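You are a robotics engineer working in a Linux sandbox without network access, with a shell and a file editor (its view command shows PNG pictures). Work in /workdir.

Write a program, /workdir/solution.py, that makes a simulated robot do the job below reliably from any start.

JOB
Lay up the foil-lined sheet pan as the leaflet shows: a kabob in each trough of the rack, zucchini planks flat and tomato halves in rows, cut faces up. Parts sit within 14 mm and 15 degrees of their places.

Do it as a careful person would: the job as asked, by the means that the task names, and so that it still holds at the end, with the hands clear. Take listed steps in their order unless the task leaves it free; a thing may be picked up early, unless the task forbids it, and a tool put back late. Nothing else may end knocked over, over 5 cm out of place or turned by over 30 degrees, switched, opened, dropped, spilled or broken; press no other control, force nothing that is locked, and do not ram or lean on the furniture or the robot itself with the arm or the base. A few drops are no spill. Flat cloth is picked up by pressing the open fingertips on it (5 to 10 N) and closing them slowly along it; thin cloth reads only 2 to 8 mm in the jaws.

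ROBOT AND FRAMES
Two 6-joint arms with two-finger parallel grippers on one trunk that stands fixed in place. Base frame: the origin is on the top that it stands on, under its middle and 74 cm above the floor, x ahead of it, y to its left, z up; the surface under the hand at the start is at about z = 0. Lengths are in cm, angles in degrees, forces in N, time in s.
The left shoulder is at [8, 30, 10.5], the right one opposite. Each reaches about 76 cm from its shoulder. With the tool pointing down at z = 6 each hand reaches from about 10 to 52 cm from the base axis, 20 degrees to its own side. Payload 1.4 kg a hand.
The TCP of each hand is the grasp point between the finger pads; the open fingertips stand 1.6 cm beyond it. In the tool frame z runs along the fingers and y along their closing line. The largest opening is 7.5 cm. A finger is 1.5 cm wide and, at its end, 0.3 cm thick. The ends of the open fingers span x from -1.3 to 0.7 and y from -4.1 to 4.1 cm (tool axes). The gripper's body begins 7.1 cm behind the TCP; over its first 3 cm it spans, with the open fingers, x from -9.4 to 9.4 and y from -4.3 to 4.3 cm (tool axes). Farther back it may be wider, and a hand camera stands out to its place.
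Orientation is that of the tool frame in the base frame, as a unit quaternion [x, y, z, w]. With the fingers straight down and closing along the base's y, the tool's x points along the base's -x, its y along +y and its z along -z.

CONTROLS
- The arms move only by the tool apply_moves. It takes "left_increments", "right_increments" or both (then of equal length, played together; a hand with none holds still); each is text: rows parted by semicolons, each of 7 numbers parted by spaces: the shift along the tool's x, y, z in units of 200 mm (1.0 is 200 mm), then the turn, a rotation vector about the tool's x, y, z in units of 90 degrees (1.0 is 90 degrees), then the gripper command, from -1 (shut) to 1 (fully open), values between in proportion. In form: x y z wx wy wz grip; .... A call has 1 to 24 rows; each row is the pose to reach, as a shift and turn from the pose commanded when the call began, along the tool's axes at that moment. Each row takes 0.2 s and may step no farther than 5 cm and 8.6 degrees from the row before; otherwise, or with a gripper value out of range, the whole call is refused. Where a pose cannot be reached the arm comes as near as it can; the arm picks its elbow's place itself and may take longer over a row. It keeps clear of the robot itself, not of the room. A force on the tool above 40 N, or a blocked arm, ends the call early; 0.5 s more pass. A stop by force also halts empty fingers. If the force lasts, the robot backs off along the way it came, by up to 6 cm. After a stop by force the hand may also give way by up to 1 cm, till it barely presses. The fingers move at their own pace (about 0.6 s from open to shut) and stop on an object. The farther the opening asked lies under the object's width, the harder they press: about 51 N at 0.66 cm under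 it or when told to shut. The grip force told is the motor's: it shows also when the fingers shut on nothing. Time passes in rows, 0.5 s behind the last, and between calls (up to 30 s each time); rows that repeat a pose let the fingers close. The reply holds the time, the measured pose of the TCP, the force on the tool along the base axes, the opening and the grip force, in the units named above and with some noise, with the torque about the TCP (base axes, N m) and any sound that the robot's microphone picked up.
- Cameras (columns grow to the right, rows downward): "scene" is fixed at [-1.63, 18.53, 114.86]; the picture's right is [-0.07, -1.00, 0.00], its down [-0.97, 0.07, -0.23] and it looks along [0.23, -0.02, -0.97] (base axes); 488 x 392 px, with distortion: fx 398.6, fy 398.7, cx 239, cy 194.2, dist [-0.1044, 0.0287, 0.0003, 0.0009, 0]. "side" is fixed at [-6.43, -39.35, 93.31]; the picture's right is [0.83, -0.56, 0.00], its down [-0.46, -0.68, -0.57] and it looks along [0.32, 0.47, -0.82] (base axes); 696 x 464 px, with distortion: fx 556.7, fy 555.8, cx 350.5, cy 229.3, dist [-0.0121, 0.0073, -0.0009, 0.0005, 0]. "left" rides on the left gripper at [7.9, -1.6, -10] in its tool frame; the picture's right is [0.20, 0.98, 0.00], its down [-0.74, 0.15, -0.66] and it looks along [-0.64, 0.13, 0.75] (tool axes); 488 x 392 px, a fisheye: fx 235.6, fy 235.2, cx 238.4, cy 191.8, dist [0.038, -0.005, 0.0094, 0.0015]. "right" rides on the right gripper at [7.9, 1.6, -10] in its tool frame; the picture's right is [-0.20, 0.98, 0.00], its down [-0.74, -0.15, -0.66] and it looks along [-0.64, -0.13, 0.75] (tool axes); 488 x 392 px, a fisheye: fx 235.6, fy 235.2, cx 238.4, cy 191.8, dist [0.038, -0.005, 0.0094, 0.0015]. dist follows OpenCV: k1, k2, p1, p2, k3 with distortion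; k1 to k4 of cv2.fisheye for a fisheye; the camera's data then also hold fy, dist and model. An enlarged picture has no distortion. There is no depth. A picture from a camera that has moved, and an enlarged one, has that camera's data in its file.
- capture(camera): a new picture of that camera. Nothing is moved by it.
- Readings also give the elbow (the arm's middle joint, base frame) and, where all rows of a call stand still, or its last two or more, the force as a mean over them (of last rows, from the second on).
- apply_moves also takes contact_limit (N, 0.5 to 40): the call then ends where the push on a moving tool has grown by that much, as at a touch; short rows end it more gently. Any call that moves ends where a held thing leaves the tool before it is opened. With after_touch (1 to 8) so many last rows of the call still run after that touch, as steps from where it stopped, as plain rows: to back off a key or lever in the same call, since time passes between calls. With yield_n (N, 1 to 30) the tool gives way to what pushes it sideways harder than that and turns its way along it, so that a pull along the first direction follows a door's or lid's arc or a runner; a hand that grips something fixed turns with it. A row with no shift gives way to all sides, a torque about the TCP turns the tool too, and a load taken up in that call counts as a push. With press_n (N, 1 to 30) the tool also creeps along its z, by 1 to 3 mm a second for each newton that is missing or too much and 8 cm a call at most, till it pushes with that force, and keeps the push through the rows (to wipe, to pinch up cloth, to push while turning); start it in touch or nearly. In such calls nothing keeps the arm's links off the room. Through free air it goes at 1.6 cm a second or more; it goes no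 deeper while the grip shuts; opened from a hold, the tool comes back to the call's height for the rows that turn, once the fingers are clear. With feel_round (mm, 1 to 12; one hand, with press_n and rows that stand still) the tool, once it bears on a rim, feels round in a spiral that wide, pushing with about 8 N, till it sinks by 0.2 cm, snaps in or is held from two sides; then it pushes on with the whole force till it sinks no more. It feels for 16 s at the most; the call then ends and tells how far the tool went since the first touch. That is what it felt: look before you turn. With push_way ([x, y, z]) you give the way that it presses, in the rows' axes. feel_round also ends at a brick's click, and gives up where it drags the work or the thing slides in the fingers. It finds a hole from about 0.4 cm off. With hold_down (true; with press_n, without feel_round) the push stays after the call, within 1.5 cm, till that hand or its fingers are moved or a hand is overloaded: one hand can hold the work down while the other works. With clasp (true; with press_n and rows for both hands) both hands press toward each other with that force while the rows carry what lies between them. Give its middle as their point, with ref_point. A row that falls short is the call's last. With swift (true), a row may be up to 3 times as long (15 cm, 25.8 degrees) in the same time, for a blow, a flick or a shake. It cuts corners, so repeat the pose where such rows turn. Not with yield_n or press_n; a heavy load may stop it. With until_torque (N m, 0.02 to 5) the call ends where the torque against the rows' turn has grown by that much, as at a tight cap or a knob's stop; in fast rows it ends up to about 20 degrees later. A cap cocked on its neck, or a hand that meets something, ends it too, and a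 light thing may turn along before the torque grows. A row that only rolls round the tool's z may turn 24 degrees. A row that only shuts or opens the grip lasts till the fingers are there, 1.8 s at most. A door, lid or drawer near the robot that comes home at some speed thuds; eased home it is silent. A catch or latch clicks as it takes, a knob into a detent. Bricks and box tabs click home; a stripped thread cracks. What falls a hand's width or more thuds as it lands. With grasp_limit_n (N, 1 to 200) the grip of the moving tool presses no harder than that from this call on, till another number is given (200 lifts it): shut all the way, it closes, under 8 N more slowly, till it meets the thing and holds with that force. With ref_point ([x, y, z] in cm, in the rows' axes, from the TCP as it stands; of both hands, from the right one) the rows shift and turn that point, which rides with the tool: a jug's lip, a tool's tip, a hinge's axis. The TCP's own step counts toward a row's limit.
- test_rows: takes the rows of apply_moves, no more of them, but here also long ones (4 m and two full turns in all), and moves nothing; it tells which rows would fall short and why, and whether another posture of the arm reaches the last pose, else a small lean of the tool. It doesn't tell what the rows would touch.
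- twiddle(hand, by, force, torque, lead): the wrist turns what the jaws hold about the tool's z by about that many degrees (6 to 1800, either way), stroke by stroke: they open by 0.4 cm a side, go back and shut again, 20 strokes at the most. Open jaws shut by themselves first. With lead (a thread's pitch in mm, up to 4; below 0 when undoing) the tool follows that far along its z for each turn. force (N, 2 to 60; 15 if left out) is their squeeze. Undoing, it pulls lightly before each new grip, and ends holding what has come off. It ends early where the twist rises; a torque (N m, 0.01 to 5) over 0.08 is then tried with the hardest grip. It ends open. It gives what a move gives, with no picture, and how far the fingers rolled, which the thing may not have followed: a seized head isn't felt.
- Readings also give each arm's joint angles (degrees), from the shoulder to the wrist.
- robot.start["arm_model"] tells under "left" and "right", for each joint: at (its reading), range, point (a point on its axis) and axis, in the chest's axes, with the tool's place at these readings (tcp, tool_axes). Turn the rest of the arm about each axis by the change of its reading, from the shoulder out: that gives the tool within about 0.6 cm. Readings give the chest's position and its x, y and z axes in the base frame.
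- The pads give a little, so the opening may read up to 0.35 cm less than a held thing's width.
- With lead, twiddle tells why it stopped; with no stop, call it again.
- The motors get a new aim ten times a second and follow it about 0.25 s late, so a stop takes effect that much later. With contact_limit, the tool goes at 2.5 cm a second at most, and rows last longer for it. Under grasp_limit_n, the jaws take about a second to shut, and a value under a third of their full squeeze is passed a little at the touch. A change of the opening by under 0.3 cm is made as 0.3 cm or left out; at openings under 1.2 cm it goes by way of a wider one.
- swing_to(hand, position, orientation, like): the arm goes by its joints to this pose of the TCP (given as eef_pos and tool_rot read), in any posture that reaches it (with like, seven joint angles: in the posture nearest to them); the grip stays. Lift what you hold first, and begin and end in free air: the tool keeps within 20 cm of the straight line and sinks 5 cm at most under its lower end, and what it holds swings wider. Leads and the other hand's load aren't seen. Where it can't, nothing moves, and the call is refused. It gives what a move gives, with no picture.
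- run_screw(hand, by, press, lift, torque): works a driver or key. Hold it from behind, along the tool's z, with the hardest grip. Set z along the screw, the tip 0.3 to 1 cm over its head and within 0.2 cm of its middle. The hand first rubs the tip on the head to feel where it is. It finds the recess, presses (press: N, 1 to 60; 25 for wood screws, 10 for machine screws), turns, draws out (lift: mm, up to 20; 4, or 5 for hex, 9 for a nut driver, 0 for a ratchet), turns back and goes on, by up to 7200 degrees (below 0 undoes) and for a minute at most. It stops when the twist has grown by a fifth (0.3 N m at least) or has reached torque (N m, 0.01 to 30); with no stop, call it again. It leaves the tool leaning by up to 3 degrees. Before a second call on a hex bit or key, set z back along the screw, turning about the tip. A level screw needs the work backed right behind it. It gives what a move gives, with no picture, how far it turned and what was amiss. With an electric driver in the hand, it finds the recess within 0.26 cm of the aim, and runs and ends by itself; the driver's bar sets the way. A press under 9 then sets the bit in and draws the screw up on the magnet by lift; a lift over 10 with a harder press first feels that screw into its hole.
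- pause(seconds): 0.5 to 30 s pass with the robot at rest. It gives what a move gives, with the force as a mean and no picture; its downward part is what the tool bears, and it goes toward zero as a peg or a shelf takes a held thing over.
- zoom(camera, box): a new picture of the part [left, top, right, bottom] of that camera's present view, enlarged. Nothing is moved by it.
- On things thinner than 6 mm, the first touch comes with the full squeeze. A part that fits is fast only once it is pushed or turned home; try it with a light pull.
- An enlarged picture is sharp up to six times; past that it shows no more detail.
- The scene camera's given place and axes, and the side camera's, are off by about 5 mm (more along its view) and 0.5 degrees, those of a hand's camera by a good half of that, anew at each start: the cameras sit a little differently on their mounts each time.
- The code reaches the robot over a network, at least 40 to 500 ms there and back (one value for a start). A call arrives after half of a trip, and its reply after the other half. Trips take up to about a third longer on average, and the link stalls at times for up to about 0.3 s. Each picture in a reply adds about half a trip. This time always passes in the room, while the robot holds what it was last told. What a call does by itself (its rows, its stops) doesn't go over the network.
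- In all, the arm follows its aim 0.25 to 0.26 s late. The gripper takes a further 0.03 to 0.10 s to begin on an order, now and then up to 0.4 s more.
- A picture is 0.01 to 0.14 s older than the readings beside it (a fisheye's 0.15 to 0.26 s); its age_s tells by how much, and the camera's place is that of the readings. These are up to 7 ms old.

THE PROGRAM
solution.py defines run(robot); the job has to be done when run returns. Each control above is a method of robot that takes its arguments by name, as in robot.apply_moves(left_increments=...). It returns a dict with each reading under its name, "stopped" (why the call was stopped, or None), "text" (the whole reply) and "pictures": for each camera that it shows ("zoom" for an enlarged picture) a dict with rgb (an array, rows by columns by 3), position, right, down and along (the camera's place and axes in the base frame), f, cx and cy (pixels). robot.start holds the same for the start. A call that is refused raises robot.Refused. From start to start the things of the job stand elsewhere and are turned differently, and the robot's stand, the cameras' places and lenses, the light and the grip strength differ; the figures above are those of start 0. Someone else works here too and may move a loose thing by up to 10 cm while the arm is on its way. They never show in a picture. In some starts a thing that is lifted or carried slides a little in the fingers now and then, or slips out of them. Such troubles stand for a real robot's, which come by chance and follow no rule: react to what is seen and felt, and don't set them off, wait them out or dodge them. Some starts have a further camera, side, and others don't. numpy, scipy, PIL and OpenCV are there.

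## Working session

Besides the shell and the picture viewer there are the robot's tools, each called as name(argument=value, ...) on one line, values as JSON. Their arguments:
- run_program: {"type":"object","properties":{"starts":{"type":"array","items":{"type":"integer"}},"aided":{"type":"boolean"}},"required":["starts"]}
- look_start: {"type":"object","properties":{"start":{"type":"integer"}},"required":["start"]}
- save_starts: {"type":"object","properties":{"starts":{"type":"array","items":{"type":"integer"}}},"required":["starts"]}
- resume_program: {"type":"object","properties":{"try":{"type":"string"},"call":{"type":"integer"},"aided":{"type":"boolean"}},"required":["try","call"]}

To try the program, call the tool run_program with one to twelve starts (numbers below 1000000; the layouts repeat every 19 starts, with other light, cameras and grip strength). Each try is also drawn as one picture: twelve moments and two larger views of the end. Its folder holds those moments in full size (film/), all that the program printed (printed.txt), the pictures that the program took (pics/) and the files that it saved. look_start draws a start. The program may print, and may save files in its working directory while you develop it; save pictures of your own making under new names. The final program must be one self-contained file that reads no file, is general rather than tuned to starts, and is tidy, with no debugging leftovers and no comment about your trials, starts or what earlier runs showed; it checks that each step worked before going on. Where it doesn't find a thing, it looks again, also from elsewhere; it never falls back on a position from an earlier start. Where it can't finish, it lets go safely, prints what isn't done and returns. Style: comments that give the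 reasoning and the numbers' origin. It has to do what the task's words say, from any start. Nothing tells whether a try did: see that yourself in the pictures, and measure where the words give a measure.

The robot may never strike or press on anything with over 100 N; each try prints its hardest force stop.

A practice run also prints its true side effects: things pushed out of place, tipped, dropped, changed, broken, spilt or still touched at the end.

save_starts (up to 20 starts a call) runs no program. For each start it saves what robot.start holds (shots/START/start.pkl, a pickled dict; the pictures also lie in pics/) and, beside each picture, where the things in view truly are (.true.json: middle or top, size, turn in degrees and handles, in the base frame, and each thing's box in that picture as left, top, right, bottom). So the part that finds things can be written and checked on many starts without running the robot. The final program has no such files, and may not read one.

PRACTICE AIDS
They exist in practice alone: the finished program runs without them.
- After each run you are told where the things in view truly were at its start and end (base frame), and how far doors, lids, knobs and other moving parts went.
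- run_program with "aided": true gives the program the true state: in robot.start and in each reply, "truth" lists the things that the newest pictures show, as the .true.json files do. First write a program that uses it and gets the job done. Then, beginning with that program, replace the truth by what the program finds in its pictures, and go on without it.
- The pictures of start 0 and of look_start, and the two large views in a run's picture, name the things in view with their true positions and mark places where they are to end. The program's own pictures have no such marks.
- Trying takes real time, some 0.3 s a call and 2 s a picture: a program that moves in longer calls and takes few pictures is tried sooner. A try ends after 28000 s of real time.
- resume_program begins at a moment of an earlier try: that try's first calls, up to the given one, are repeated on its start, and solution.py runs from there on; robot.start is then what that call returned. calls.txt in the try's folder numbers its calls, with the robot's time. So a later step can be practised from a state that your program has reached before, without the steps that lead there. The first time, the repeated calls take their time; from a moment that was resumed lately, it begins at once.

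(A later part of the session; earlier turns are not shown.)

```bash
cd /workdir && cat src/p4*.py
```

```text
# ---------------------------------------------------------------- the arms

# Measures of an arm, from robot.start["arm_model"]: the foot's axis, the links from the shoulder
# out, the TCP's offset from the roll axis, and the elbow's reading when the arm is straight.
FOOT_AXIS = {'left': np.array([6., 30., 10.5]), 'right': np.array([6., -30., 10.5])}
SHOULDER, UPPER, FORE, WRIST, HAND, TCP_OFFSET, STRAIGHT = 2., 26.4, 25.22, 7.39, 16.65, 4.39, 13.77
DOWN = np.diag([-1., 1., -1.])
OPEN, TIP = 7.5, 1.6
MIDDLE = np.array([35., 10., 0.])       # of the work, roughly


def tool_axes(yaw, tilt=0, lean=0):
    """The tool pointing down, its camera behind it as seen along yaw. Tilt swings the fingers
    forward, lean swings them to the side."""
    return about(2, yaw) @ about(0, lean) @ about(1, -tilt) @ DOWN


def tool_angles(R):
    yaw, lean, tilt = Rotation.from_matrix(R @ DOWN).as_euler('ZXY', degrees=True)
    return yaw, -tilt, lean


def posture(side, p, R):
    """For a tool pose: the six joint angles, and a point on each joint's axis with its direction.

    A pose that is too far away gives the straight arm.
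    """
    wrist = p - HAND * R[:, 2] - TCP_OFFSET * R[:, 0]
    x, y, z = wrist - FOOT_AXIS[side]
    azimuth = heading((x, y))
    plane = about(2, azimuth)
    local = plane.T @ R
    pitch = np.arctan2(local[0, 2], local[2, 2]) % (2 * np.pi)
    r, h = np.hypot(x, y) - SHOULDER - WRIST * np.sin(pitch), z - WRIST * np.cos(pitch)
    bend = np.arccos(np.clip((r * r + h * h - UPPER ** 2 - FORE ** 2) / (2 * UPPER * FORE), -1, 1))
    lift = np.arctan2(r, h) - np.arctan2(FORE * np.sin(bend), UPPER + FORE * np.cos(bend))
    level = np.array([np.cos(pitch), 0, -np.sin(pitch)])
    roll = np.arctan2(level @ local[:, 1], level @ local[:, 0])
    angles = np.degrees([lift, bend, pitch - lift - bend, np.arcsin(np.clip(local[1, 2], -1, 1)), roll])
    a = np.array([np.pi / 2, lift, lift + bend, pitch - np.pi / 2])
    links = np.c_[np.sin(a), np.zeros(4), np.cos(a)] @ plane.T
    points = FOOT_AXIS[side] + np.cumsum(links[:3] * [[SHOULDER], [UPPER], [FORE]], 0)
    return (np.r_[azimuth, angles + [0, STRAIGHT, -STRAIGHT, 0, 0]],
            np.vstack([FOOT_AXIS[side], points, wrist, wrist]),
            np.array([UP, plane[:, 1], plane[:, 1], plane[:, 1], links[3], R[:, 2]]))


# The joints' ranges less about 4 degrees; the elbow also keeps from straightening.
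JOINT_LOW, JOINT_HIGH = np.array([-144, -80, 21, -85, -82, -114]), np.array([144, 112, 168, 85, 82, 114])


def error_basis(side, p, R):
    """How the tool's true pose departs from its reading, per unit of each likely cause.

    The causes: an offset at each joint, a sag at four of them in step with the hand's weight, a
    shift of the camera on its mount, and a shift and turn of the scene camera's frame.
    """
    _, points, axes = posture(side, p, R)
    joints = np.c_[np.cross(axes, p - points), axes]
    weight = (np.cross(p - 12 * R[:, 2] - 4 * R[:, 0] - points, -UP) * axes).sum(1) / 30
    frame = np.c_[np.cross(np.eye(3), p - MIDDLE), np.eye(3)]
    return np.vstack([joints, (joints * weight[:, None])[1:5], np.c_[R.T, np.zeros((3, 3))], np.eye(6)[:3], frame]).T


def cause_sizes(eye):
    """How large each cause is apt to be. The scene camera's aim is off by about 0.4 degrees each
    way, which shifts the counter the more, the farther and flatter it is seen."""
    shift = np.radians(.4) * norm(eye - MIDDLE) ** 2 / eye[2]
    return np.r_[np.radians([1, 1, 1, 2, 2, 2, .7, .7, .7, .7]), .3, .3, .3, shift, shift, .3, np.radians([.3, .3, .5])]


UNEXPLAINED = spread(.17, .6)       # what those causes leave over from one posture to the next


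def grip_for(opening):
    return float(np.clip(2 * opening / OPEN - 1, -1, 1))


def finger_points(opening):
    """Points on both fingers (tool axes). Each level: z, x from and to, thickness."""
    levels = ((1.6, -.2, .7, .33), (.8, -.9, .7, .46), (0, -1.6, .7, .6), (-1.1, -2.4, .7, .85),
              (-2.5, -3.1, .7, 1.4), (-3.9, -3.7, .8, 1.9), (-5.3, -4.8, .9, 2.5))
    return np.array([[x, s * (opening / 2 + y), z] for z, low, high, thick in levels
                     for x in np.linspace(low, high, 4) for y in (0, thick) for s in (1, -1)])


# The gripper's body, its camera and the wrist's motors (tool axes).
BODY = np.vstack([grid((-9.4, -7, -4.4, -2, .7), (-4.4, -2.2, 0, 2.2, 4.4), (-6.6, -10)),
                  grid((3.5, 6.5, 9.4), (-3.4, 0, 3.4), (-8.3, -12)),
                  grid((-8.4, -4.4, -.4), (-4, 0, 4), (-14, -18))])


def pose_point(p, R):
    """A pose as a point in a space where 3 cm, or 20 degrees, make one unit."""
    return np.r_[p / 3, R.ravel() * 2]


class Stopped(Exception):
    """A move ended early: the hand met something, or lost what it held."""


class Hand:
    """One arm. Poses given to it and told by it are true ones, not readings."""

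    def __init__(self, robot, side):
        self.robot, self.side = robot, side
        self.grip = 1.
        self.take(robot.start)
        sizes = cause_sizes(np.array(robot.start['pictures']['scene']['position']))
        self.information, self.evidence, self.causes = np.diag(sizes ** -2), np.zeros(len(sizes)), np.zeros(len(sizes))
        self.last_look = self.p, self.R, np.zeros(6)
        self.finger_shifts = []
        self.failures = np.zeros((0, 12))               # see pose_point

    def take(self, reply):
        self.p = np.array(reply[self.side + '_eef_pos'], float)
        self.R = Rotation.from_quat(reply[self.side + '_tool_rot']).as_matrix()
        self.width, self.force = reply[self.side + '_grip_width'], reply[self.side + '_gripper_force']
        self.reply = reply                                                                     #D

    def error(self, p, R):
        """True pose less reading. Near the last look, what that look left unexplained counts too."""
        seen_p, seen_R, rest = self.last_look
        near = np.exp(-(norm(p - seen_p) / 15) ** 2 - ((R - seen_R) ** 2).sum() / .8)
        return error_basis(self.side, p, R) @ self.causes + near * rest

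    def finger_shift(self):
        """Where the fingers are from where the camera's given mount would have them."""
        return np.median(self.finger_shifts, 0) if self.finger_shifts else np.zeros(3)

    def pose(self):
        error = self.error(self.p, self.R)
        R = turn(error[3:]) @ self.R
        return self.p + error[:3] + R @ self.finger_shift(), R

    def reading_for(self, p, R, rounds=2):
        p = p - R @ self.finger_shift()
        read_p, read_R = p, R
        for _ in range(rounds):
            error = self.error(read_p, read_R)
            read_p, read_R = p - error[:3], turn(-error[3:]) @ R
        return read_p, read_R

    def strain(self, p, R):
        """A cost for coming near the joints' limits; infinite if the pose is out of reach."""
        angles = posture(self.side, *self.reading_for(p, R, 1))[0]
        room = np.minimum(angles - JOINT_LOW, JOINT_HIGH - angles)
        return np.inf if room.min() < 0 else (np.maximum(1 - room / [10, 10, 25, 6, 10, 10], 0) ** 2).sum()

    def distrust(self, p, R):
        self.failures = np.vstack([self.failures, pose_point(p, R)])

    def doubt(self, p, R):
        """A cost for being like the poses that failed, or that the robot would not go to."""
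        return 1.5 * np.exp(-norm(self.failures - pose_point(p, R)) ** 2).sum()

    def station(self, azimuth, radius, z, tilt, yaw=0):
        """A pose by its place round the arm's foot; angles count outwards. The tool tilts away
        from the foot, since upright at such heights the wrist would be near its limit."""
        sign = 1 if self.side == 'left' else -1
        return (np.r_[FOOT_AXIS[self.side][:2] + radius * about(2, sign * azimuth)[:2, 0], z],
                about(2, sign * azimuth) @ about(1, -tilt) @ tool_axes(sign * yaw))

    def rows(self, readings, grip):
        rows, swing = [], np.zeros(3)
        for p, R in readings:
            short = turn_vector(self.R.T @ R)
            long = short * (1 - 2 * np.pi / (norm(short) + 1e-9))       # the same turn, the other way round
            swing = min(short, long, key=lambda way: norm(way - swing))
            rows.append((*((p - self.p) @ self.R / 20), *(swing / (np.pi / 2)), grip))
        return {self.side + '_increments': '; '.join(' '.join(f'{value:.5f}' for value in row) for row in rows)}

    def would_reach(self, poses, opening):
        """Whether the robot, which keeps a margin from itself, would go through all the poses."""
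        try:
            reply = self.robot.test_rows(**self.rows([self.reading_for(*pose) for pose in poses], grip_for(opening)))
        except self.robot.Refused:
            return False
        return not any('short' in key for key in reply)

    def send(self, readings, **options):
        try:
            reply = self.robot.apply_moves(**self.rows(readings, self.grip), **options)
        except self.robot.Refused as refusal:
            raise Stopped(f'a move was refused ({refusal})') from refusal
        self.take(reply)
        if reply['stopped']:
            raise Stopped(str(reply['stopped']).split('): ', 1)[-1].split(';')[0])

    def follow(self, poses, step=3.5, **options):
        """Moves through the poses, `step` cm or 1.8 times as many degrees a row.

        Rows count from the last command, which the soft arm misses by a little. Counting them
        from the reading instead carries that miss over, so that it cancels.
        """
        goals = [self.reading_for(p, R) for p, R in poses]
        while goals:
            readings, (p, R) = [], (self.p, self.R)
            while goals and len(readings) < 23:
                shift, swing = goals[0][0] - p, turn_vector(R.T @ goals[0][1])
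                count = np.ceil(max(norm(shift) / step, np.degrees(norm(swing)) / (1.8 * step), 1e-6))
                p, R = p + shift / count, R @ turn(swing / count)
                readings.append((p, R))
                if count == 1:
                    goals.pop(0)
            self.send(readings + readings[-1:], **options)

    def arrive(self, p, R, within, step=3.5, **options):
        """Moves straight to the pose, and again while the joints' friction leaves it short."""
        for _ in range(3):
            self.follow([(p, R)], step, **options)
            if norm(self.pose()[0] - p) < within:
                return
        if norm(self.pose()[0] - p) > .6:
            raise Stopped('the arm cannot get there')

    def jaws(self, opening, limit=200):
        """Sets the opening and the most force, and waits for the fingers, which at times start late."""
        self.grip = grip_for(opening)
        with contextlib.suppress(Stopped):              # a soft thing that gives way may be told as lost
            self.send([(self.p, self.R)], grasp_limit_n=limit)
        if abs(self.width - opening) > .15:
            self.take(self.robot.pause(seconds=.6))

    def creep(self, width):
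        """Closes on a soft thing of about that width, with 2 to 6 N.

        A force limit is passed too far at the touch for that, and jaws that stall above the asked
        opening press on hard. So they go by their least step: 0.21 cm is made as 0.3, which
        leaves them just under what is asked and adds about 4 N on a tomato.
        """
        self.jaws(width + .3)
        self.jaws(width - .02)
        for enough in (2.5, .9, .9, .9):
            if self.force < enough:
                self.jaws(self.width - .21)

    def holds(self):
        """Whether the jaws press on something; empty, they read under 0.6 N."""
        for _ in range(2):
            if self.force > .9:
                return True
            self.take(self.robot.pause(seconds=.5))
        return self.force > .9

    def picture(self):
        """The hand camera's view in the tool's own frame, with the gripper masked out."""
        view = View(self.robot.capture(camera=self.side)['pictures'][self.side])
        view = view.placed((view.P - self.p) @ self.R, self.R.T @ view.R)
        if self.grip == 1 and len(self.finger_shifts) < 9:
            self.finger_shifts.append(best_fit(view, [Thing('fingers', np.zeros(3), np.eye(3))],
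                                               np.zeros(3), spread(.3, .2), 4)[0][:3])
        fingers = finger_points(self.width) + self.finger_shift()
        rows, columns = np.indices(view.free.shape)
        hidden = (view.paint(fingers[::2]) | view.paint(fingers[1::2])
                  | view.paint(grid((.8, -5), np.linspace(-5, 5, 5), (-5.6, -13)))
                  | (np.hypot(rows - view.c[1], columns - view.c[0]) > 272))       # the lens's dark corners
        view.free = 1 - cv2.dilate(hidden, np.ones((3, 3), np.uint8)).astype(np.float32)
        return view

    def in_room(self, view):
        """A view from picture(), placed where the camera is believed to be."""
        p, R = self.pose()
        return view.placed(p + R @ (view.P - self.finger_shift()), R @ view.R)

    def locate(self, view, things):
        """Corrects the hand's pose by where it sees the things, and learns from the correction."""
        basis = error_basis(self.side, self.p, self.R)
        cov = basis @ np.linalg.solve(self.information, basis.T) + UNEXPLAINED
        self.last_look = self.p, self.R, np.zeros(6)
        expected, p = basis @ self.causes, self.pose()[0]
        view = self.in_room(view)
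        near = [thing for thing in things if norm(thing.p - view.P) < 48 and thing.kind != 'leaflet'
                and view.support(thing)[1] > .08]
        if not near:
            return False
        motion, seen, score = best_fit(view, near, p, cov, 12 if cov[:3, :3].trace() > .5 else 4)
        if score < 25:                                  # most looks score over 50; is the hand farther off?
            wide = best_fit(view, near, p, cov + spread(.6, 1.5), 12)
            log('  wide', wide[0] * [1, 1, 1, 57, 57, 57], wide[2], 'against', score)          #D
            if wide[2] > score + 10:
                (motion, seen, score), cov = wide, cov + spread(.6, 1.5)
        dbg_locate(self, view, near, motion, p, score, cov)                                    #D
        if score < 4:                                   # about a dozen outline points that agree
            return False
        # Things that seem moved one way mean a hand that is off the other way.
        blur = np.linalg.inv(np.eye(6) + seen @ UNEXPLAINED)
        self.information += basis.T @ blur @ seen @ basis
        self.evidence += basis.T @ blur @ (seen @ expected - (seen + np.linalg.inv(cov)) @ motion)
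        self.causes = np.linalg.solve(self.information, self.evidence)
        self.last_look = self.p, self.R, expected - motion - basis @ self.causes
        return True
```

```bash
cd /workdir && cat src/p5*.py
```

```text
# ---------------------------------------------------------------- planning

class Relief:
    """How high everything on the counter stands, for keeping the hand clear of it."""

    def __init__(self, things, towel):
        self.chart = chart = Chart(.2)
        points = chart.points(0)
        z = floor_at(things, points)
        for thing in things:
            if thing.kind == 'leaflet':
                x, y, _ = np.moveaxis(thing.local(points), -1, 0)
                z[(x > 0) & (np.abs(y) < 21)] = np.minimum(x * 1.75 + .5, 27)[(x > 0) & (np.abs(y) < 21)]
                z[x > 20.5] = 99                        # it stands with its back to the wall
            elif thing.kind == 'rack':
                x, y, _ = np.moveaxis(thing.local(points), -1, 0)
                inside = (np.abs(x) < 6.2) & (np.abs(y) < 9.4)
                z[inside & (np.abs(y[..., None] - ROWS).min(-1) < 1.65)] = thing.p[2] + RIM_Z
                z[inside & (np.abs(x) > 5.9)] = thing.p[2] + 1.3
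        for thing in things:
            if thing.kind in FOOD:
                area = chart.paint(thing.hull())
                z[area] = np.maximum(z[area], thing.hull()[:, 2].max())
        cloth = np.zeros(chart.shape, np.uint8)
        cloth[tuple(chart.index(towel).T)] = 1
        cloth = cv2.dilate(cloth, chart.disc(.8))       # the crumpled towel is 4 cm high, less at its hem
        z = np.maximum(z, cloth * np.minimum(1.5 + 1.5 * chart.cell * cv2.distanceTransform(cloth, cv2.DIST_L2, 3), 4.5))
        # The robot's own base plates, feet and mast, and the wall to its right. That is 63 cm away
        # or more, which the scene camera's error may make 61.
        for foot in FOOT_AXIS.values():
            z[(np.abs(points[..., :2] - foot[:2]) < (4.5, 10.5)).all(-1)] = 3
            z[norm(points[..., :2] - foot[:2]) < 5.5] = 15
        z[norm(points) < 5] = 12
        z[points[..., 1] < min([-61] + [thing.p[1] - 13 for thing in things if thing.kind in FOOD])] = 99
        self.heights = {margin: cv2.dilate(z.astype(np.float32), chart.disc(margin)) for margin in (.2, .5, 1.3)}

    def room(self, points, margin):
        """How far each point is above all that lies within the margin of it."""
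        return points[:, 2] - self.heights[margin][tuple(self.chart.index(points).T)]

    def body_room(self, side, p, R, margin=1.3):
        """The same for the gripper's body, the links, and the motor that juts out from the wrist."""
        _, (*_, elbow, forearm, wrist, _), axes = posture(side, p, R)
        links = np.array([(elbow + forearm) / 2, forearm, wrist])[:, None] + ring(4, -3)[::4]
        motor = wrist + grid((8.5,), (-3, 3), (-3, 3)) @ [axes[4], axes[3], np.cross(axes[3], axes[4])]
        points = np.vstack([BODY @ R.T + p, *links, motor])
        # The mast's pole, 4 cm thick, leans backwards by 19 degrees from a height of 7 cm.
        from_pole = norm(points[:, :2] + np.outer(points[:, 2] - 7, (.35, 0))) - 2
        return np.minimum(self.room(points, margin), from_pole - margin)


def overlap(a, b, margin):
    """Whether two things come within the margin of each other, seen from above."""
    grown = (a.hull()[:, None] + ring(margin, 0)[::3]).reshape(-1, 3)
    outlines = [cv2.convexHull(points[:, :2].astype(np.float32)) for points in (grown, b.hull())]
    return cv2.intersectConvexConvex(*outlines)[0] > 0


def crowding(things, spot, margin):
    """The parts that lie on or near the spot; the rack that bears it does not count."""
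    return [thing for thing in things if thing.kind in STEPS and overlap(spot, thing, margin)
            and not (thing.kind == 'rack' and spot.p[2] > thing.p[2] + .6)]


# Per kind: the width between the pads, the height above the middle at which they bear (the widest
# part), how far the fingertips may reach past that (best first), and the gaps to try beside it.
GRIPS = {'rack': (3.5, RIM_Z, (1., .7, .45), (.38,)),
         'kabob': (3.1, 0., (.9, .6, .3), (1., .6, .3)),
         'plank': (3.7, .6, (1., .75, .5), (1., .6, .3)),
         'tomato': (4.8, .8, (1.2, .9, .6), (.9, .6, .3))}
TILTS = (0, -10, 10, 18, -20, 25, -30, 31, 36, 40, 44, 47)
LEANS = {'rack': (0,), 'kabob': (0, -8, 8, -15, 15, -22, 22, -28, 28, -33, 33),
         'plank': (0, -7, 7, -14, 14, -20, 20), 'tomato': (0, -7, 7, -13, 13)}
LIFT = 1.5
HOVER = 3.5         # the fingertips then clear any food that lies on the counter or a platter

# What must be the same where a thing is taken and where it is put down: the tool's tilt and lean,
# where it holds the thing (along and across, from its middle) and how deep the fingers reach.
Style = collections.namedtuple('Style', 'tilt lean along across depth')
# A hand's pose round a thing. With a skew, the closing jaws turn the thing by that angle. With no
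# style, the closed fingertips stand beside it, to push it.
Grasp = collections.namedtuple('Grasp', 'cost hand style p R opening skew')
Plan = collections.namedtuple('Plan', 'cost thing take put place')


def back(R, height):
    """The shift backwards along the fingers that raises the tool by that height."""
    return R[:, 2] * height / R[2, 2]


def grasps(hand, thing, relief, release=False, styles=None, stretch=False):
    """The cheapest grasp of each style for taking the thing, or for letting it go there.

    Upright is best; tilting and leaning the tool lengthens the reach. A kabob is round, so it may
    be put down with another lean than it was taken with; a tomato may be taken from any side.
    With stretch, a long thing may also be taken askew or near one end, and a tomato with a lean.
    """
    kind = thing.kind
    width, level, depths, gaps = GRIPS[kind]
    yaws = range(0, 360, 12) if kind == 'tomato' else (thing.yaw, thing.yaw + 180)
    holds = grid((0, -2.5, 2.5), ROWS[1:3]).tolist() if kind == 'rack' else [(0, 0)]        # its inner troughs
    leans, skews = LEANS[kind] if stretch or styles or kind != 'tomato' else (0,), (0,)
    if stretch and kind in ('kabob', 'plank'):
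        holds, skews = [(x, 0) for x in (0, -1.5, 1.5, -2.8, 2.8)], (0, -18, 18, -32, 32)
    if styles is not None:
        holds = {(style.along, style.across) for style in styles}
    best = {}
    if norm(thing.p - FOOT_AXIS[hand.side]) > 73:
        return best
    for yaw, tilt, lean, hold, skew in itertools.product(yaws, TILTS, leans, holds, skews):
        # Leaning, the higher finger must still reach well past the widest part of a flat thing.
        choices = [Style(tilt, 0 if kind == 'kabob' else lean, *hold, depth) for depth in depths
                   if kind == 'kabob' or depth - width / 2 * np.sin(np.radians(abs(lean))) > .35]
        choices = [style for style in choices if styles is None or style in styles]
        if not choices:
            continue
        R = tool_axes(yaw + skew, tilt, lean)
        centre = thing.p + thing.R @ about(2, yaw - thing.yaw) @ [*hold, level] - .1 * R[:, 0]
        # An empty hand comes and goes along its fingers; a load goes straight up and down.
        p = centre - (TIP - depths[0]) * R[:, 2]
        base = hand.strain(p, R)
        if (base == np.inf or hand.strain(p + (HOVER + 1 if release else LIFT) * UP, R) == np.inf
                or hand.strain(p + back(R, HOVER + 1), R) == np.inf):
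            continue
        base += (hand.doubt(p, R) + (tilt / 30) ** 2 + (lean / (14 if kind == 'kabob' else 9)) ** 2
                 + (skew / 20) ** 2 + abs(hold[0]) / 1.5)
        # Askew, the thing is wider between the pads, and their own breadth (2.4) adds to that.
        span = (width + 2.4 * np.sin(np.radians(abs(skew)))) / np.cos(np.radians(skew))
        for style in choices:
            p = centre - (TIP - style.depth) * R[:, 2]
            if relief.body_room(hand.side, p, R, .5).min() < .4:
                continue
            crowded = ramp(-relief.body_room(hand.side, p, R).min(), -1.5, 0)
            for gap in (.05,) if release else gaps:       # opening, a finger may brush a neighbour
                opening = min(span + 2 * gap, OPEN)
                points = finger_points(opening) @ R.T + p
                tight, roomy = relief.room(points, .2).min(), relief.room(points, .5).min()
                cost = (base + 1.5 * (depths[0] - style.depth) + (0 if release else 1.5 * (gaps[0] - gap) ** 2)
                        + 2 * max(.35 - tight, 0) + .6 * ramp(-roomy, 0, .5) + crowded)
                if tight > .08 and (style not in best or cost < best[style].cost):
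                    best[style] = Grasp(cost, hand, style, p, R, opening, skew)
    return best


def cheapest(by_style, count):
    return sorted(by_style, key=lambda style: by_style[style].cost)[:count]


def cheapest_first(options):
    return sorted(options, key=lambda option: option.cost)


def least_cost(options):
    return min((option.cost for option in options), default=np.inf)


def lifted(thing):
    """The thing as it is let go: just above its seat, so that it is never pressed on it."""
    return Thing(thing.kind, thing.p + (.3 if thing.kind == 'kabob' else .15) * UP, thing.R)


def release_pose(held, grasp, place, relief):
    """The planned pose for letting go, corrected for how the thing truly lies in the fingers."""
    hand, goal = grasp.hand, lifted(place)
    yaw = 0 if held.kind == 'tomato' else wrap(place.yaw - heading(grasp.R @ held.R[:, 0]), 180)
    level = about(2, yaw) @ grasp.R
    axes = level @ held.R
    # A slant of a few degrees is within the error of measuring it; a kabob's roll does not matter.
    slant = np.cross(axes[:, 2], place.R[:, 2])
    if held.kind == 'kabob':
        slant = np.cross(axes[:, 0], place.R[:, 0]) * np.sign(axes[:, 0] @ place.R[:, 0])
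    slant *= ramp(np.degrees(norm(slant)), *((1.5, 3) if held.kind == 'rack' else (4, 8)))
    for share in (1, .6, .3, 0):
        R = turn(share * slant) @ level
        p = goal.p - R @ held.p
        p[2] += goal.hull()[:, 2].min() - (held.hull() @ R.T + p)[:, 2].min()
        if (max(hand.strain(p, R), hand.strain(p + HOVER * UP, R)) < np.inf and relief.body_room(hand.side, p, R, .5).min() > .3
                and relief.room(finger_points(hand.width + .1) @ R.T + p, .2).min() > 0):
            break
    return p, R


def free_spots(things, relief, thing, near):
    """Places off the pan, on flat ground, where the thing would have room all round; nearest first."""
    spots = grid(np.arange(14, 54, 2.5), np.arange(-45, 60, 2.5))
    round_it = rounded(*(HULL[thing.kind][:, :2].max(0) + .4), 1, 0)
    round_it = np.vstack([(round_it + np.roll(round_it, 1, 0)) / 2, round_it]) * np.array([.3, .65, 1])[:, None, None]
    for xy in spots[np.argsort(norm(spots - near[:2]))]:
        for yaw in (0,) if thing.kind == 'tomato' else (90, 0, 45, 135):
            spot = rest(things, thing.kind, xy, yaw)
            below = round_it.reshape(-1, 3) @ spot.R.T + spot.p - HALF_HEIGHT[thing.kind] * UP
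            if (below[0, 2] < .45 and relief.room(below, 1.3).min() > -.05 and norm(spot.p - thing.p) > 3
                    and not any(pan.kind == 'pan' and overlap(spot, pan, .1) for pan in things)):
                yield spot


def plans(hands, things, relief, thing, place, suits=bool):
    """Ways to move the thing towards its place, best first.

    What no hand can take and put in one go, or only awkwardly, is first set down within easy
    reach of the hand that suits its place. With no place given, it is just put out of the way,
    on a spot that `suits`.
    """
    def pairs(takes, puts, target, extra=0):
        both = [Plan(takes[style].cost + puts[style].cost + extra, thing, takes[style], puts[style], target)
                for style in takes if style in puts]
        # Of those that differ only in depth, the cheapest is enough.
        return list({plan.take.style._replace(depth=0): plan for plan in cheapest_first(both)[::-1]}.values())

    for stretch in (False, True):
        takes = {hand: grasps(hand, thing, relief, stretch=stretch) for hand in hands}
        easiest = min(least_cost(takes[hand].values()) for hand in hands)
        if easiest < 3:
            break
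    if easiest == np.inf:
        return []
    found, near = [], thing.p
    if place is not None:
        puts = {hand: grasps(hand, lifted(place), relief, True) for hand in hands}
        found = [plan for hand in hands for plan in pairs(takes[hand], puts[hand], place)]
        finisher = min(hands, key=lambda hand: least_cost(puts[hand].values()))
        if not puts[finisher]:
            return []
        away = thing.p - FOOT_AXIS[finisher.side]
        near = FOOT_AXIS[finisher.side] + 28 * away / norm(away)
    if least_cost(found) > easiest + 2:
        relays = []
        for spot in itertools.islice(filter(suits, free_spots(things, relief, thing, near)), 200):
            onward = 0
            if place is not None:
                again = grasps(finisher, spot, relief, False, cheapest(puts[finisher], 3))
                onward = 1.2 + least_cost(pairs(again, puts[finisher], place))
            for hand in hands if onward < np.inf else ():
                there = grasps(hand, lifted(spot), relief, True, cheapest(takes[hand], 4))
                relays += pairs(takes[hand], there, spot, onward)
            if len(relays) > 15:
                break
        found += relays
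    return cheapest_first(found)


def nudges(hands, things, relief, thing):
    """Plans that push a long thing with the closed fingertips, to where it is easy to grasp.

    This frees one that lies so close along a rim that no finger gets in between. It is pushed
    sideways from above a low rim, or lengthwise to the rim's end; the flat finger keeps it straight.
    """
    size, opening = HULL[thing.kind].max(0), .4
    for quarter in range(4):
        way = about(2, thing.yaw + 90 * quarter)[:, 0]
        for length in (2.5,) if quarter % 2 else np.arange(2.5, 18, 2.5):
            spot = rest(things, thing.kind, (thing.p + length * way)[:2], thing.yaw)
            if spot.p[2] > thing.p[2] + .05 or crowding(things, spot, .1):
                break
            onward = min(least_cost(grasps(hand, spot, relief).values()) for hand in hands)
            # The finger's face is 0.5 cm ahead of the TCP, and starts 0.8 cm behind the thing.
            along = np.linspace(0, length + .8, int(length) + 2) - size[quarter % 2] - 1.3
            for hand, yaw, tilt, z in itertools.product(hands, (90, -90), TILTS, (-.4, size[2] - .45)) if onward < 2 else ():
                R = tool_axes(heading(way) + yaw, tilt)
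                path = thing.p + np.outer(along, way) + z * UP - R @ [.25, 0, TIP]
                cost = (1.5 + length / 4 + onward + z + (tilt / 30) ** 2 + hand.doubt(path[0], R)
                        + max(hand.strain(p, R) for p in (*path, *(path + back(R, HOVER)))))
                if cost < np.inf and all(relief.body_room(hand.side, p, R).min() > .3
                                         and relief.room(finger_points(opening) @ R.T + p, .2).min() > .08 for p in path):
                    yield Plan(cost, thing, *(Grasp(0, hand, None, p, R, opening, 0) for p in path[[0, -1]]), spot)


def thinned(poses, count):
    """That many of the poses, evenly spread and ending with the last."""
    return [poses[k * (len(poses) - 1) // count] for k in range(1, count + 1)]


def route(hand, start, goal, relief, opening, load=None):
    """Poses from start to goal, as low as will keep the fingers and their load (tool axes) clear.

    The hand swings round its arm's foot, which keeps the wrist within its range. At each end it
    may first rise, draw in or out, or step aside, to get clear of the leaflet, a wall or the mast.
    """
    foot, points, margin = FOOT_AXIS[hand.side], finger_points(opening), 2.
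    if load is not None:
        # Food goes low, in case it slips. The rack may pull the wrist down by 1 cm, and a slant
        # of 3 degrees lowers its far end by 0.6 cm more.
        points, margin = np.vstack([points, load.hull()]), 2.6 if load.kind == 'rack' else 1.3

    def polar(p, R):
        azimuth = heading(p - foot)
        yaw, tilt, lean = tool_angles(R)
        return np.array([azimuth, norm((p - foot)[:2]), p[2], wrap(yaw - azimuth), tilt, lean])

    def pose(azimuth, radius, z, yaw, tilt, lean):
        return np.r_[foot[:2] + radius * about(2, azimuth)[:2, 0], z], tool_axes(azimuth + yaw, tilt, lean)

    def room(p, R):
        return np.r_[relief.room(points @ R.T + p, 1.3) - margin, relief.body_room(hand.side, p, R) - 1]

    def leg(a, b, least=0, spared=0):
        change = np.abs(b - a)
        count = 1 + int(max(np.hypot(np.radians(change[0]) * max(a[1], b[1]), norm(change[1:3])) / 1.7,
                            (abs(b[0] + b[3] - a[0] - a[3]) + norm(change[4:])) / 3.2))
        for k in sorted(range(1, count + 1), key=lambda k: k * .618 % 1):       # scattered, to fail early
            p, R = pose(*(a + (b - a) * k / count))
            if (room(p, R) < least).any() or (k > spared and hand.strain(p, R) == np.inf):
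                return None
        return [pose(*(a + (b - a) * k / count)) for k in range(count + 1)]

    ends = [polar(*start), polar(*goal)]

    @functools.lru_cache(None)
    def way_out(which, rise, radius, aside):
        end = ends[which]
        radius = radius or end[1]
        # The tool may tilt less where it is drawn in or out, and the arm can rise only when it is.
        upright = min(radius / end[1], end[1] / radius) ** 2
        via = np.r_[end[0] + aside, radius, end[2] + rise, end[3], end[4:] * upright]
        if room(*pose(*via)).min() < 0:
            return None
        # Points that begin close to something may stay as close, but come no closer.
        least = np.minimum(room(*pose(*end)), 0) - .05
        for corner in (via, end + [0, 0, rise, 0, 0, 0], end + [aside, 0, rise, 0, 0, 0]):
            first = leg(end, corner, least, 1)
            onward = first and ([None] if corner is via else leg(corner, via, least))
            if onward:
                return via, first + onward[1:]
        return None

    def effort(which, rise, radius, aside):
        return rise + (1 + abs(radius - ends[which][1]) / 8 if radius else 0) + abs(aside) / 5

    options = list(itertools.product((0, 1, 2, 3.5, 5, 8), (0, 46, 38, 30, 23, 15.5), (0, -15, 15)))
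    for first, last in sorted(itertools.product(options, options), key=lambda two: effort(0, *two[0]) + effort(1, *two[1])):
        if way_out(0, *first) and way_out(1, *last):
            (a, out), (b, home) = way_out(0, *first), way_out(1, *last)
            middle = leg(a, b)
            if middle:
                return out[1:] + middle[1:] + home[-2:0:-1] + [goal]
    return None
```

```bash
cd /workdir && cat src/p6*.py
```

```text
# ---------------------------------------------------------------- the job

# Places in the pan's frame (x away from the robot, y to the left), measured off the leaflet's
# drawing "from above". The kabobs' places are the rack's troughs.
PLACES = {'rack': [(0, 8.5)],
          'plank': [(x, -3.65) for x in (7.4, 2.47, -2.47, -7.4)],
          'tomato': [(x, -11.8) for x in (6.5, 0, -6.5)]}
COUNT = {'rack': 1, 'kabob': 4, 'plank': 4, 'tomato': 3}
# The grip's least opening and its force (N). Food dents from 7 N, and the jaws pass a low limit
# at the touch; an opening 0.6 cm under the width bounds that, and still lets a loss be felt.
SQUEEZE = {'rack': (2.6, 30), 'kabob': (2.5, 5), 'plank': (3.1, 5)}
TOUCH = 8           # N; well above what the joints' friction shows in a slow move
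# Where the arms wait (see Hand.station). Stretched backwards, the right one as far as the wall lets
# it, they hide next to nothing even from a scene camera that stands far to one side.
WAITING = {'left': (138, 48, 13, 33), 'right': (140, 35, 13, 25)}
OTHER_PARKS = ((20, 36, 13, 12), (65, 18, 13, 4))       # for looking again: ahead, and spread to the sides
ROUNDS = 60         # twelve moves do the job; the rest is for relays and mishaps


class Job:
    def __init__(self, robot):
        self.robot = robot
        self.hands = [Hand(robot, side) for side in ('left', 'right')]
        self.scene = View(robot.start['pictures']['scene'])
        self.things, self.towel = [], np.zeros((0, 3))
        self.expected = []                              # the things as they were before this survey
        self.moves = collections.Counter()              # made so far for each step
        self.failed = []                                # where the things lay whose moves went wrong
        self.refuted = np.zeros((0, 3))                 # where a close look did not find the thing
        self.close_view = None                          # that look, if it ended the last move
        self.hindered = None                            # the thing for which the last move made room

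    def all(self, kind):
        return [thing for thing in self.things if thing.kind == kind]

    def others(self, thing):
        return [other for other in self.things if other is not thing]

    def relief(self, without=None):
        return Relief(self.others(without), self.towel)

    def failed_before(self, thing):
        return any(norm(spot - thing.p) < 2 for spot in self.failed)

    # ---- looking

    def zoom(self, centre, half):
        """An enlarged scene picture of the counter round the centre."""
        uv = self.scene.project(np.c_[grid((-1, 1), (-1, 1)) * half + centre, np.full(4, 2.)])
        frame = np.array(self.scene.free.shape[::-1])
        size = frame * min((np.ptp(uv, axis=0) / frame).max(), 1)
        corner = np.clip((uv.min(0) + uv.max(0) - size) / 2, 0, frame - size)
        box = [int(value) for value in (*corner, *(corner + size))]
        return View(self.robot.zoom(camera='scene', box=box)['pictures']['zoom'])

    def overview(self, park=None):
        self.park_both(park)
        return [self.zoom((x, y), (24, 28)) for x in (14, 52) for y in (-36, 6, 48)]

    def survey(self):
        """Finds everything afresh."""
        views = self.overview()
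        self.expected, self.things = self.things, []
        self.towel = self.note(views)
        if self.close_view is not None:
            self.note([self.close_view])
            self.close_view = None

    def credible(self, thing):
        """Food rates 0.6 to 0.9, less if it is partly hidden or glares. The towel's red checks rate
        up to 0.3 from afar and 0.5 from near by."""
        if (norm(np.vstack([self.towel, self.refuted])[:, :2] - thing.p[:2]) < 2).any():
            return thing.quality > .6
        expected = any(other.kind == thing.kind and norm(other.p - thing.p) < 1.2 for other in self.expected)
        return thing.quality > (.25 if expected else .4)

    def note(self, views):
        """Adds what the views show and is not known yet. Returns the points that the towel covers."""
        if not self.all('pan'):
            self.things = find_fixtures(views)
            for old, new in itertools.product([thing for thing in self.expected if thing.kind == 'pan'], self.all('pan')):
                motion = np.r_[new.p - old.p, turn_vector(new.R @ old.R.T)]        # a moved pan takes its load along
                self.expected = [thing.moved(motion, old.p) if old.covers(thing.p) else thing for thing in self.expected]
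        for expected in [] if self.all('rack') else [thing for thing in self.expected if thing.kind == 'rack'] + [None]:
            # A close picture of where the rack should be, or else of wherever it seems to be.
            rough = expected or find_rack(views, self.things, Chart(.2, (0, -24), (64, 76)), range(0, 180, 3))[0]
            close = self.zoom(rough.p[:2], (15, 15))
            rack, match = find_rack([close], self.things, Chart(.08, rough.p[:2] - 16, rough.p[:2] + 16),
                                    rough.yaw + np.arange(-4, 4.1, .8), expected)
            dbg_rack(self, close, rack, match, self.things)                                    #D
            if match > (1.4 if expected else 1.1):
                self.things.append(rack)
                break
        known = [thing for thing in self.things if thing.kind in FOOD]
        food, towel = find_food(views, self.things, self.credible)
        for thing in food:
            # Off the pan, a thing may have been half hidden and misjudged; a much better sighting wins.
            rivals = [other for other in known if other.covers(thing.p) or thing.covers(other.p)]
            if all(thing.quality > other.quality + .2 and not any(pan.covers(other.p) for pan in self.all('pan'))
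                   for other in rivals):
                self.things = [other for other in self.things if other not in rivals] + [thing]
        dbg_survey(self, views)                                                                #D
        return towel

    def pan_moved(self):
        """Whether the scene camera shows the pan elsewhere now. An arm may hide a good part of it."""
        pan = self.all('pan')[0]
        found = find_fixtures([self.zoom(pan.p[:2], (24, 28))])
        log('  pan check', [np.round(thing.p - pan.p, 1) for thing in found if thing.kind == 'pan'])  #D
        return any(thing.kind == 'pan' and norm(thing.p - pan.p) > .8 for thing in found)

    def other_views(self):
        """Views from elsewhere: with the arms parked differently, then from each hand all round it."""
        for park in OTHER_PARKS:
            yield self.overview(park)
        for hand, other in (self.hands, self.hands[::-1]):
            self.park(other)
            for azimuth, (radius, yaw) in itertools.product((-70, -25, 20, 65), ((20, -80), (30, 0))):
                if self.look_from(hand, *hand.station(azimuth, radius, 18, 20, yaw)):
                    view = hand.picture()
                    hand.locate(view, self.things)
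                    yield [hand.in_room(view)]

    def search(self, kind):
        """Yields at once, and then, with the arms parked, whenever looking on brings up more of the kind."""
        yield
        log('SEARCH', kind)                                                                    #D
        for views in self.other_views():
            before = set(self.all(kind))
            self.note(views)
            if set(self.all(kind)) - before:
                self.park_both()
                yield
        self.park_both()

    # ---- moving

    def travel(self, hand, p, R, relief, load=None):
        """Through the air to the pose; with a load it goes slowly."""
        poses = route(hand, hand.pose(), (p, R), relief, hand.width, load)
        if poses is None:
            raise Stopped('there is no clear way')
        hand.follow(poses[1:-1:2] + poses[-1:] if load is None else poses, 3.8 if load is None else 2.2)

    def look_from(self, hand, p, R):
        """Takes the empty hand there, if it can."""
        relief = self.relief()
        if relief.body_room(hand.side, p, R).min() < 1:
            return False
        try:
            self.travel(hand, p, R, relief)
        except Stopped:
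            return False
        return True

    def park(self, hand, park=None):
        """Takes the hand out of the scene camera's way. If that fails, it only hides a little more."""
        station = hand.station(*(park or WAITING[hand.side]))
        with contextlib.suppress(Stopped):
            if norm(hand.pose()[0] - station[0]) > 3 and not self.look_from(hand, *station):
                p, R = hand.pose()                      # from a tight spot, the way out is backwards
                hand.follow([(p + back(R, 4), R)], 1.)
                self.travel(hand, *station, self.relief())
            if hand.grip < 1:
                hand.jaws(OPEN)                         # after a grip, the jaws are exact again only from here

    def park_both(self, park=None):
        for hand in self.hands:
            self.park(hand, park)

    def calibrate(self, hand):
        """Looks at the platter and the pan from a few sides, to learn the arm's errors."""
        foot = FOOT_AXIS[hand.side]
        platter = min(self.all('platter') or self.all('pan'), key=lambda thing: norm(thing.p - foot))
        between = (platter.p + self.all('pan')[0].p) / 2
        for centre, yaw, tilt in ((platter.p, 0, 0), (platter.p, 70, 10), (between, 0, 20), (between, -70, 0)):
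            away = (centre - foot)[:2]
            p = np.r_[foot[:2] + away * np.clip(norm(away), 24, 38) / norm(away), 10]
            if self.look_from(hand, p, tool_axes(heading(away) + yaw, tilt)):
                hand.locate(hand.picture(), self.things)
        self.park(hand)

    def approach(self, thing, grasp):
        """Brings the hand to 0.7 cm short of the grasp. Returns the thing and the grasp's pose as
        the hand's camera has corrected them."""
        hand, kind = grasp.hand, thing.kind
        hand.jaws(grasp.opening)
        self.travel(hand, grasp.p + back(grasp.R, HOVER), grasp.R, self.relief())
        view = hand.picture()
        hand.locate(view, self.things)
        view = hand.in_room(view)
        slack = spread([.2, .2, .1], [1, 1, 1.5]) if kind == 'rack' else spread([.5, .5, .15], [1.5, 1.5, 5])
        if thing.R[2, 2] < .9999:                       # on an edge, its height and tilt are only guessed
            slack = slack + spread([0, 0, .25], [3, 3, 0])
        motion = best_fit(view, [thing], thing.p, slack, 4)[0]
        seen = thing.moved(motion, thing.p)
        support = view.support(seen)[0]
        dbg_seen(hand, view, seen, motion, support)                                            #D
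        # A long thing keeps half of its outline when it is shifted lengthwise. What was surveyed
        # here twice is just hard to see.
        if support < (.32 if self.failed_before(thing) else .5):
            self.close_view = view
            if support < .2:
                self.refuted = np.vstack([self.refuted, thing.p])
            raise Stopped('it is not where it was seen')
        swing = about(2, 0 if kind == 'tomato' else np.degrees(motion[5]))
        p, R = seen.p + swing @ (grasp.p - thing.p), swing @ grasp.R
        hand.arrive(p + back(R, HOVER - 1), R, .2, 1.5)
        hand.arrive(p + back(R, .7), R, .2, 1., contact_limit=TOUCH)
        dbg_force(hand, p + back(R, .7))                                                       #D
        return seen, p, R

    def nudge(self, plan):
        """Pushes the thing along with the fingertips. Should it jam, they stop before they dent it."""
        hand = plan.take.hand
        _, p, R = self.approach(plan.thing, plan.take)
        hand.arrive(p, R, .12, .5, contact_limit=TOUCH)
        dbg_force(hand, p)                                                                     #D
        hand.follow([(p + plan.put.p - plan.take.p, R)], .3, contact_limit=5)
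        dbg_force(hand, plan.put.p)                                                            #D
        hand.distrust(plan.take.p, plan.take.R)         # if it did not help, another push is tried next
        self.things = self.others(plan.thing) + [plan.place]
        self.let_go(hand)

    def take(self, thing, grasp):
        """Picks the thing up. Returns its pose in the tool's frame."""
        hand, kind = grasp.hand, thing.kind
        seen, p, R = self.approach(thing, grasp)
        hand.arrive(p, R, .12, .5, contact_limit=TOUCH)
        dbg_force(hand, p)                                                                     #D
        if kind == 'tomato':
            hand.creep(GRIPS[kind][0])
        else:
            hand.jaws(*SQUEEZE[kind])
        log('shut', hand.width, hand.force)                                                    #D
        if not hand.holds():
            raise Stopped('the jaws closed on nothing')
        p, R = hand.pose()
        held = seen.moved(np.r_[np.zeros(5), np.radians(grasp.skew)], p + R[:, 2]).seen_from(p, R)
        held.p[1] = -grasp.style.across                 # the jaws centre it
        hand.follow([(p + LIFT * UP, R), (p + LIFT * UP + back(R, HOVER - LIFT), R)], 1.)
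        return self.inspect(hand, held)[0]

    def inspect(self, hand, held):
        """How the thing lies in the fingers now, and the view with the thing masked out."""
        if not hand.holds():
            raise Stopped('it slipped out of the fingers')
        view = hand.picture()
        guess, pads = Thing(held.kind, held.p + hand.finger_shift(), held.R), hand.finger_shift() + [0, 0, .7]
        slack = spread([.3, .15, .2], [3, 3, 1]) if held.kind == 'rack' else spread([.5, .12, .3], [5, 8, 3])
        motion = best_fit(view, [guess], pads, slack, 6)[0]
        seen = guess.moved(motion, pads)
        support = view.support(seen)[0]
        dbg_seen(hand, view, seen, motion, support)                                            #D
        if support > .4:
            held = Thing(held.kind, seen.p - hand.finger_shift(), seen.R)
        return held, view.masked(seen.hull())

    def put(self, thing, held, grasp, place):
        """Carries the held thing to the place and lets it go there."""
        hand, relief = grasp.hand, self.relief(thing)
        p, R = release_pose(held, grasp, place, relief)
        self.travel(hand, p + HOVER * UP, R, relief, held)
        if not self.failed_before(thing) and self.pan_moved():
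            raise Stopped('the pan has been moved')
        held, view = self.inspect(hand, held)
        hand.locate(view, self.others(thing))
        p, R = release_pose(held, grasp, place, relief)
        hand.arrive(p + (HOVER - .5) * UP, R, .2, 1.5)
        hand.arrive(p + .7 * UP, R, .2, 1., contact_limit=TOUCH)
        dbg_force(hand, p + .7 * UP)                                                           #D
        with contextlib.suppress(Stopped):              # a touch this low is the seat itself
            hand.arrive(p, R, .12, .5, contact_limit=TOUCH)
        dbg_force(hand, p)                                                                     #D
        self.things = self.others(thing) + [place]
        self.let_go(hand)

    def let_go(self, hand):
        """Opens just enough not to touch the neighbours, and draws back along the fingers."""
        hand.jaws(hand.width + .7)
        log('opened', hand.width)                                                              #D
        p, R = hand.pose()
        hand.follow([(p + back(R, max(7 - p[2], 1)), R)], 1.2)

    def carry_out(self, plan):
        """Makes the move. After a mishap the hand ends empty and clear, ready for a new survey."""
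        hand, held = plan.take.hand, None
        try:
            if plan.take.style is None:
                return self.nudge(plan)
            held = self.take(plan.thing, plan.take)
            self.put(plan.thing, held, plan.put, plan.place)
        except Stopped as reason:
            print(f'The {plan.thing.kind} needs another try: {reason}.')
            self.failed.append(plan.thing.p)
            hand.distrust(plan.take.p, plan.take.R)
            if held is not None and hand.holds():
                hand.distrust(plan.put.p, plan.put.R)
                with contextlib.suppress(Stopped):      # back where it came from
                    return self.put(plan.thing, held, plan.take, plan.thing)
            with contextlib.suppress(Stopped):
                if hand.holds():                        # or at least down onto whatever is below
                    p, R = hand.pose()
                    hand.follow([(np.r_[p[:2], plan.take.p[2]], R)], .5, contact_limit=4)
            with contextlib.suppress(Stopped):
                self.let_go(hand)

    # ---- deciding

    def places(self, kind):
        pan = self.all('pan')[0]
        if kind == 'kabob':
            rack = self.all('rack')[0]
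            spots = sorted((rack.p + y * rack.R[:, 1] for y in ROWS), key=lambda p: -p[0])
            return [rest([pan, rack], kind, p[:2], rack.yaw) for p in spots]
        return [rest([pan], kind, (pan.p + pan.R @ [x, y, 0])[:2], pan.yaw + 90) for x, y in PLACES[kind]]

    def state(self, kind):
        """The step's empty places, far ones first, and its things that are not in place.

        While a step is in hand, its things must lie well within the 1.4 cm and 15 degrees that
        are allowed. Later on, or after some tries, only what is near those limits is mended.
        """
        fussy = self.moves[kind] < COUNT[kind] + 5 and not any(self.moves[later] for later in STEPS[STEPS.index(kind) + 1:])
        shift, degrees = ((.6, 3) if fussy else (1.1, 6)) if kind == 'rack' else ((.8, 9) if fussy else (1.15, 12))

        def fits(thing, place):
            return (norm((thing.p - place.p)[:2]) < shift
                    and (kind == 'tomato' or abs(wrap(thing.yaw - place.yaw, 180)) < degrees))

        places, things = self.places(kind), self.all(kind)
        return ([place for place in places if not any(fits(thing, place) for thing in things)],
                [thing for thing in things if not any(fits(thing, place) for place in places)])

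    def ways(self, plan):
        """A few poses of the move's way to the thing, and of its way on; None where there is no clear one."""
        hand, take, put = plan.take.hand, plan.take, plan.put
        above = take.p + back(take.R, HOVER), take.R
        there = route(hand, hand.pose(), above, self.relief(), take.opening)
        onward = there and route(hand, above, (put.p + HOVER * UP, put.R), self.relief(plan.thing), take.opening,
                                 plan.thing.seen_from(take.p, take.R))
        # A little lower than planned, since the close look will still shift the grasp.
        return (there and [*thinned(there, 10), (take.p - .3 * UP, take.R)],
                onward and [above, *thinned(onward, 10), (put.p, put.R)])

    def choose(self, make_plans, *arguments):
        """The best plan that has a clear way and that the robot would follow, or else nearly.

        A grasp that fails these tests is dearer from then on, so planning anew brings up other ones.
        """
        nearly = None
        for _ in range(30):
            options = cheapest_first(make_plans(*arguments))[:6]
            if not options:
                break
            for plan in options:
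                hand, opening = plan.take.hand, plan.take.opening + .8
                there, onward = self.ways(plan)
                if onward and hand.would_reach(there + onward, opening):
                    return plan
                faulty = plan.put if there and hand.would_reach(there, opening) else plan.take
                log('  doubtful', plan.thing.p, np.array(plan.take.style), np.array(tool_angles(faulty.R)), faulty is plan.put, plan.cost, bool(there), bool(onward))  #D
                hand.distrust(faulty.p, faulty.R)
                if onward:
                    nearly = nearly or plan
                    break
        return nearly

    def deliveries(self, loose, empty):
        """Plans that bring a loose thing towards an empty place."""
        for thing in loose:
            things = self.others(thing)
            free = [place for place in empty if not crowding(things, place, .2)]
            if free and not (thing.kind == 'rack' and crowding(things, thing, .1)):
                # Filling from the far side, the hand never has to pass over what it has laid.
                place = min(free, key=lambda place: norm(place.p - thing.p))
                place = place if norm(place.p - thing.p) < 4 else free[0]
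                ground = self.hands, things, self.relief(thing), thing
                options = plans(*ground, place)[:12]
                # A plank slips from an awkward grip. A kabob seldom does, and it may roll when pushed.
                pushable = thing.kind == 'plank' or thing.kind == 'kabob' and (self.failed_before(thing) or not options)
                if pushable and all(plan.take.cost > 2 for plan in options):
                    options += nudges(*ground)
                for plan in options:
                    yield plan._replace(cost=plan.cost + norm(thing.p - place.p) / 10)

    def removals(self, hindrances, spots, margin):
        """Plans that put one of the hindrances aside, clear of the spots."""
        for thing in hindrances:
            yield from plans(self.hands, self.others(thing), self.relief(thing), thing, None,
                             lambda aside: not crowding(spots, aside, margin + 1))[:4]

    def plan_step(self, empty, loose):
        """The next move of a step: a thing to an empty place, or else a hindrance out of its way."""
        plan = self.choose(self.deliveries, loose, empty)
        for margin, thing in itertools.product((.2, 1.5, 4., 12.), loose):
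            if plan is not None:
                break
            spots = [thing] + empty
            near = {other for spot in spots for other in crowding(self.others(thing), spot, margin) if other.kind in FOOD}
            cleared = copy.copy(self)
            cleared.things = [other for other in self.things if other not in near]
            if near and cleared.choose(cleared.deliveries, [thing], empty):
                self.hindered = thing
                plan = self.choose(self.removals, near, spots, margin)
        return plan

    def next_move(self):
        """The next move in the leaflet's order. None if all is done, or nothing more can be."""
        hindered, self.hindered = self.hindered, None
        if hindered is not None and self.all('rack'):   # it goes first, or its hindrance would come back
            empty, loose = self.state(hindered.kind)
            loose = [thing for thing in loose if norm(thing.p - hindered.p) < 3]
            if empty and loose:
                return self.plan_step(empty, loose)
        for kind in STEPS:
            for _ in self.search(kind):
                empty, loose = self.state(kind)
                if not empty:
                    break
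                plan = self.plan_step(empty, loose)
                if plan is not None:
                    self.moves[kind] += 1
                    return plan
            else:
                return None
        return None

    def work(self):
        for number in range(ROUNDS + 1):
            self.survey()
            if not any(self.all('pan') for _ in self.search('pan')):
                return print('The pan is not to be seen.')
            if number == 0:
                for hand in self.hands:
                    self.calibrate(hand)
                continue
            plan = self.next_move() if number < ROUNDS else None
            if plan is None:
                return
            log('MOVE', plan.thing.kind, plan.thing.p, plan.thing.yaw, '->', plan.place.p, plan.take.hand.side, np.array(plan.take.style), 'lean', tool_angles(plan.take.R)[2], 'skew', plan.take.skew, plan.take.opening, plan.take.cost, plan.put.cost)  #D
            self.carry_out(plan)

    def report(self):
        ready = self.all('pan') and self.all('rack')
        lacking = {kind: len(self.state(kind)[0]) if ready else COUNT[kind] for kind in STEPS}
        if any(lacking.values()):
            print('Not in place: ' + ', '.join(f'{count} x {kind}' for kind, count in lacking.items() if count))
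        else:
            print('The pan is laid up as the leaflet shows.')


def run(robot):
    job = Job(robot)
    job.work()
    job.report()
```

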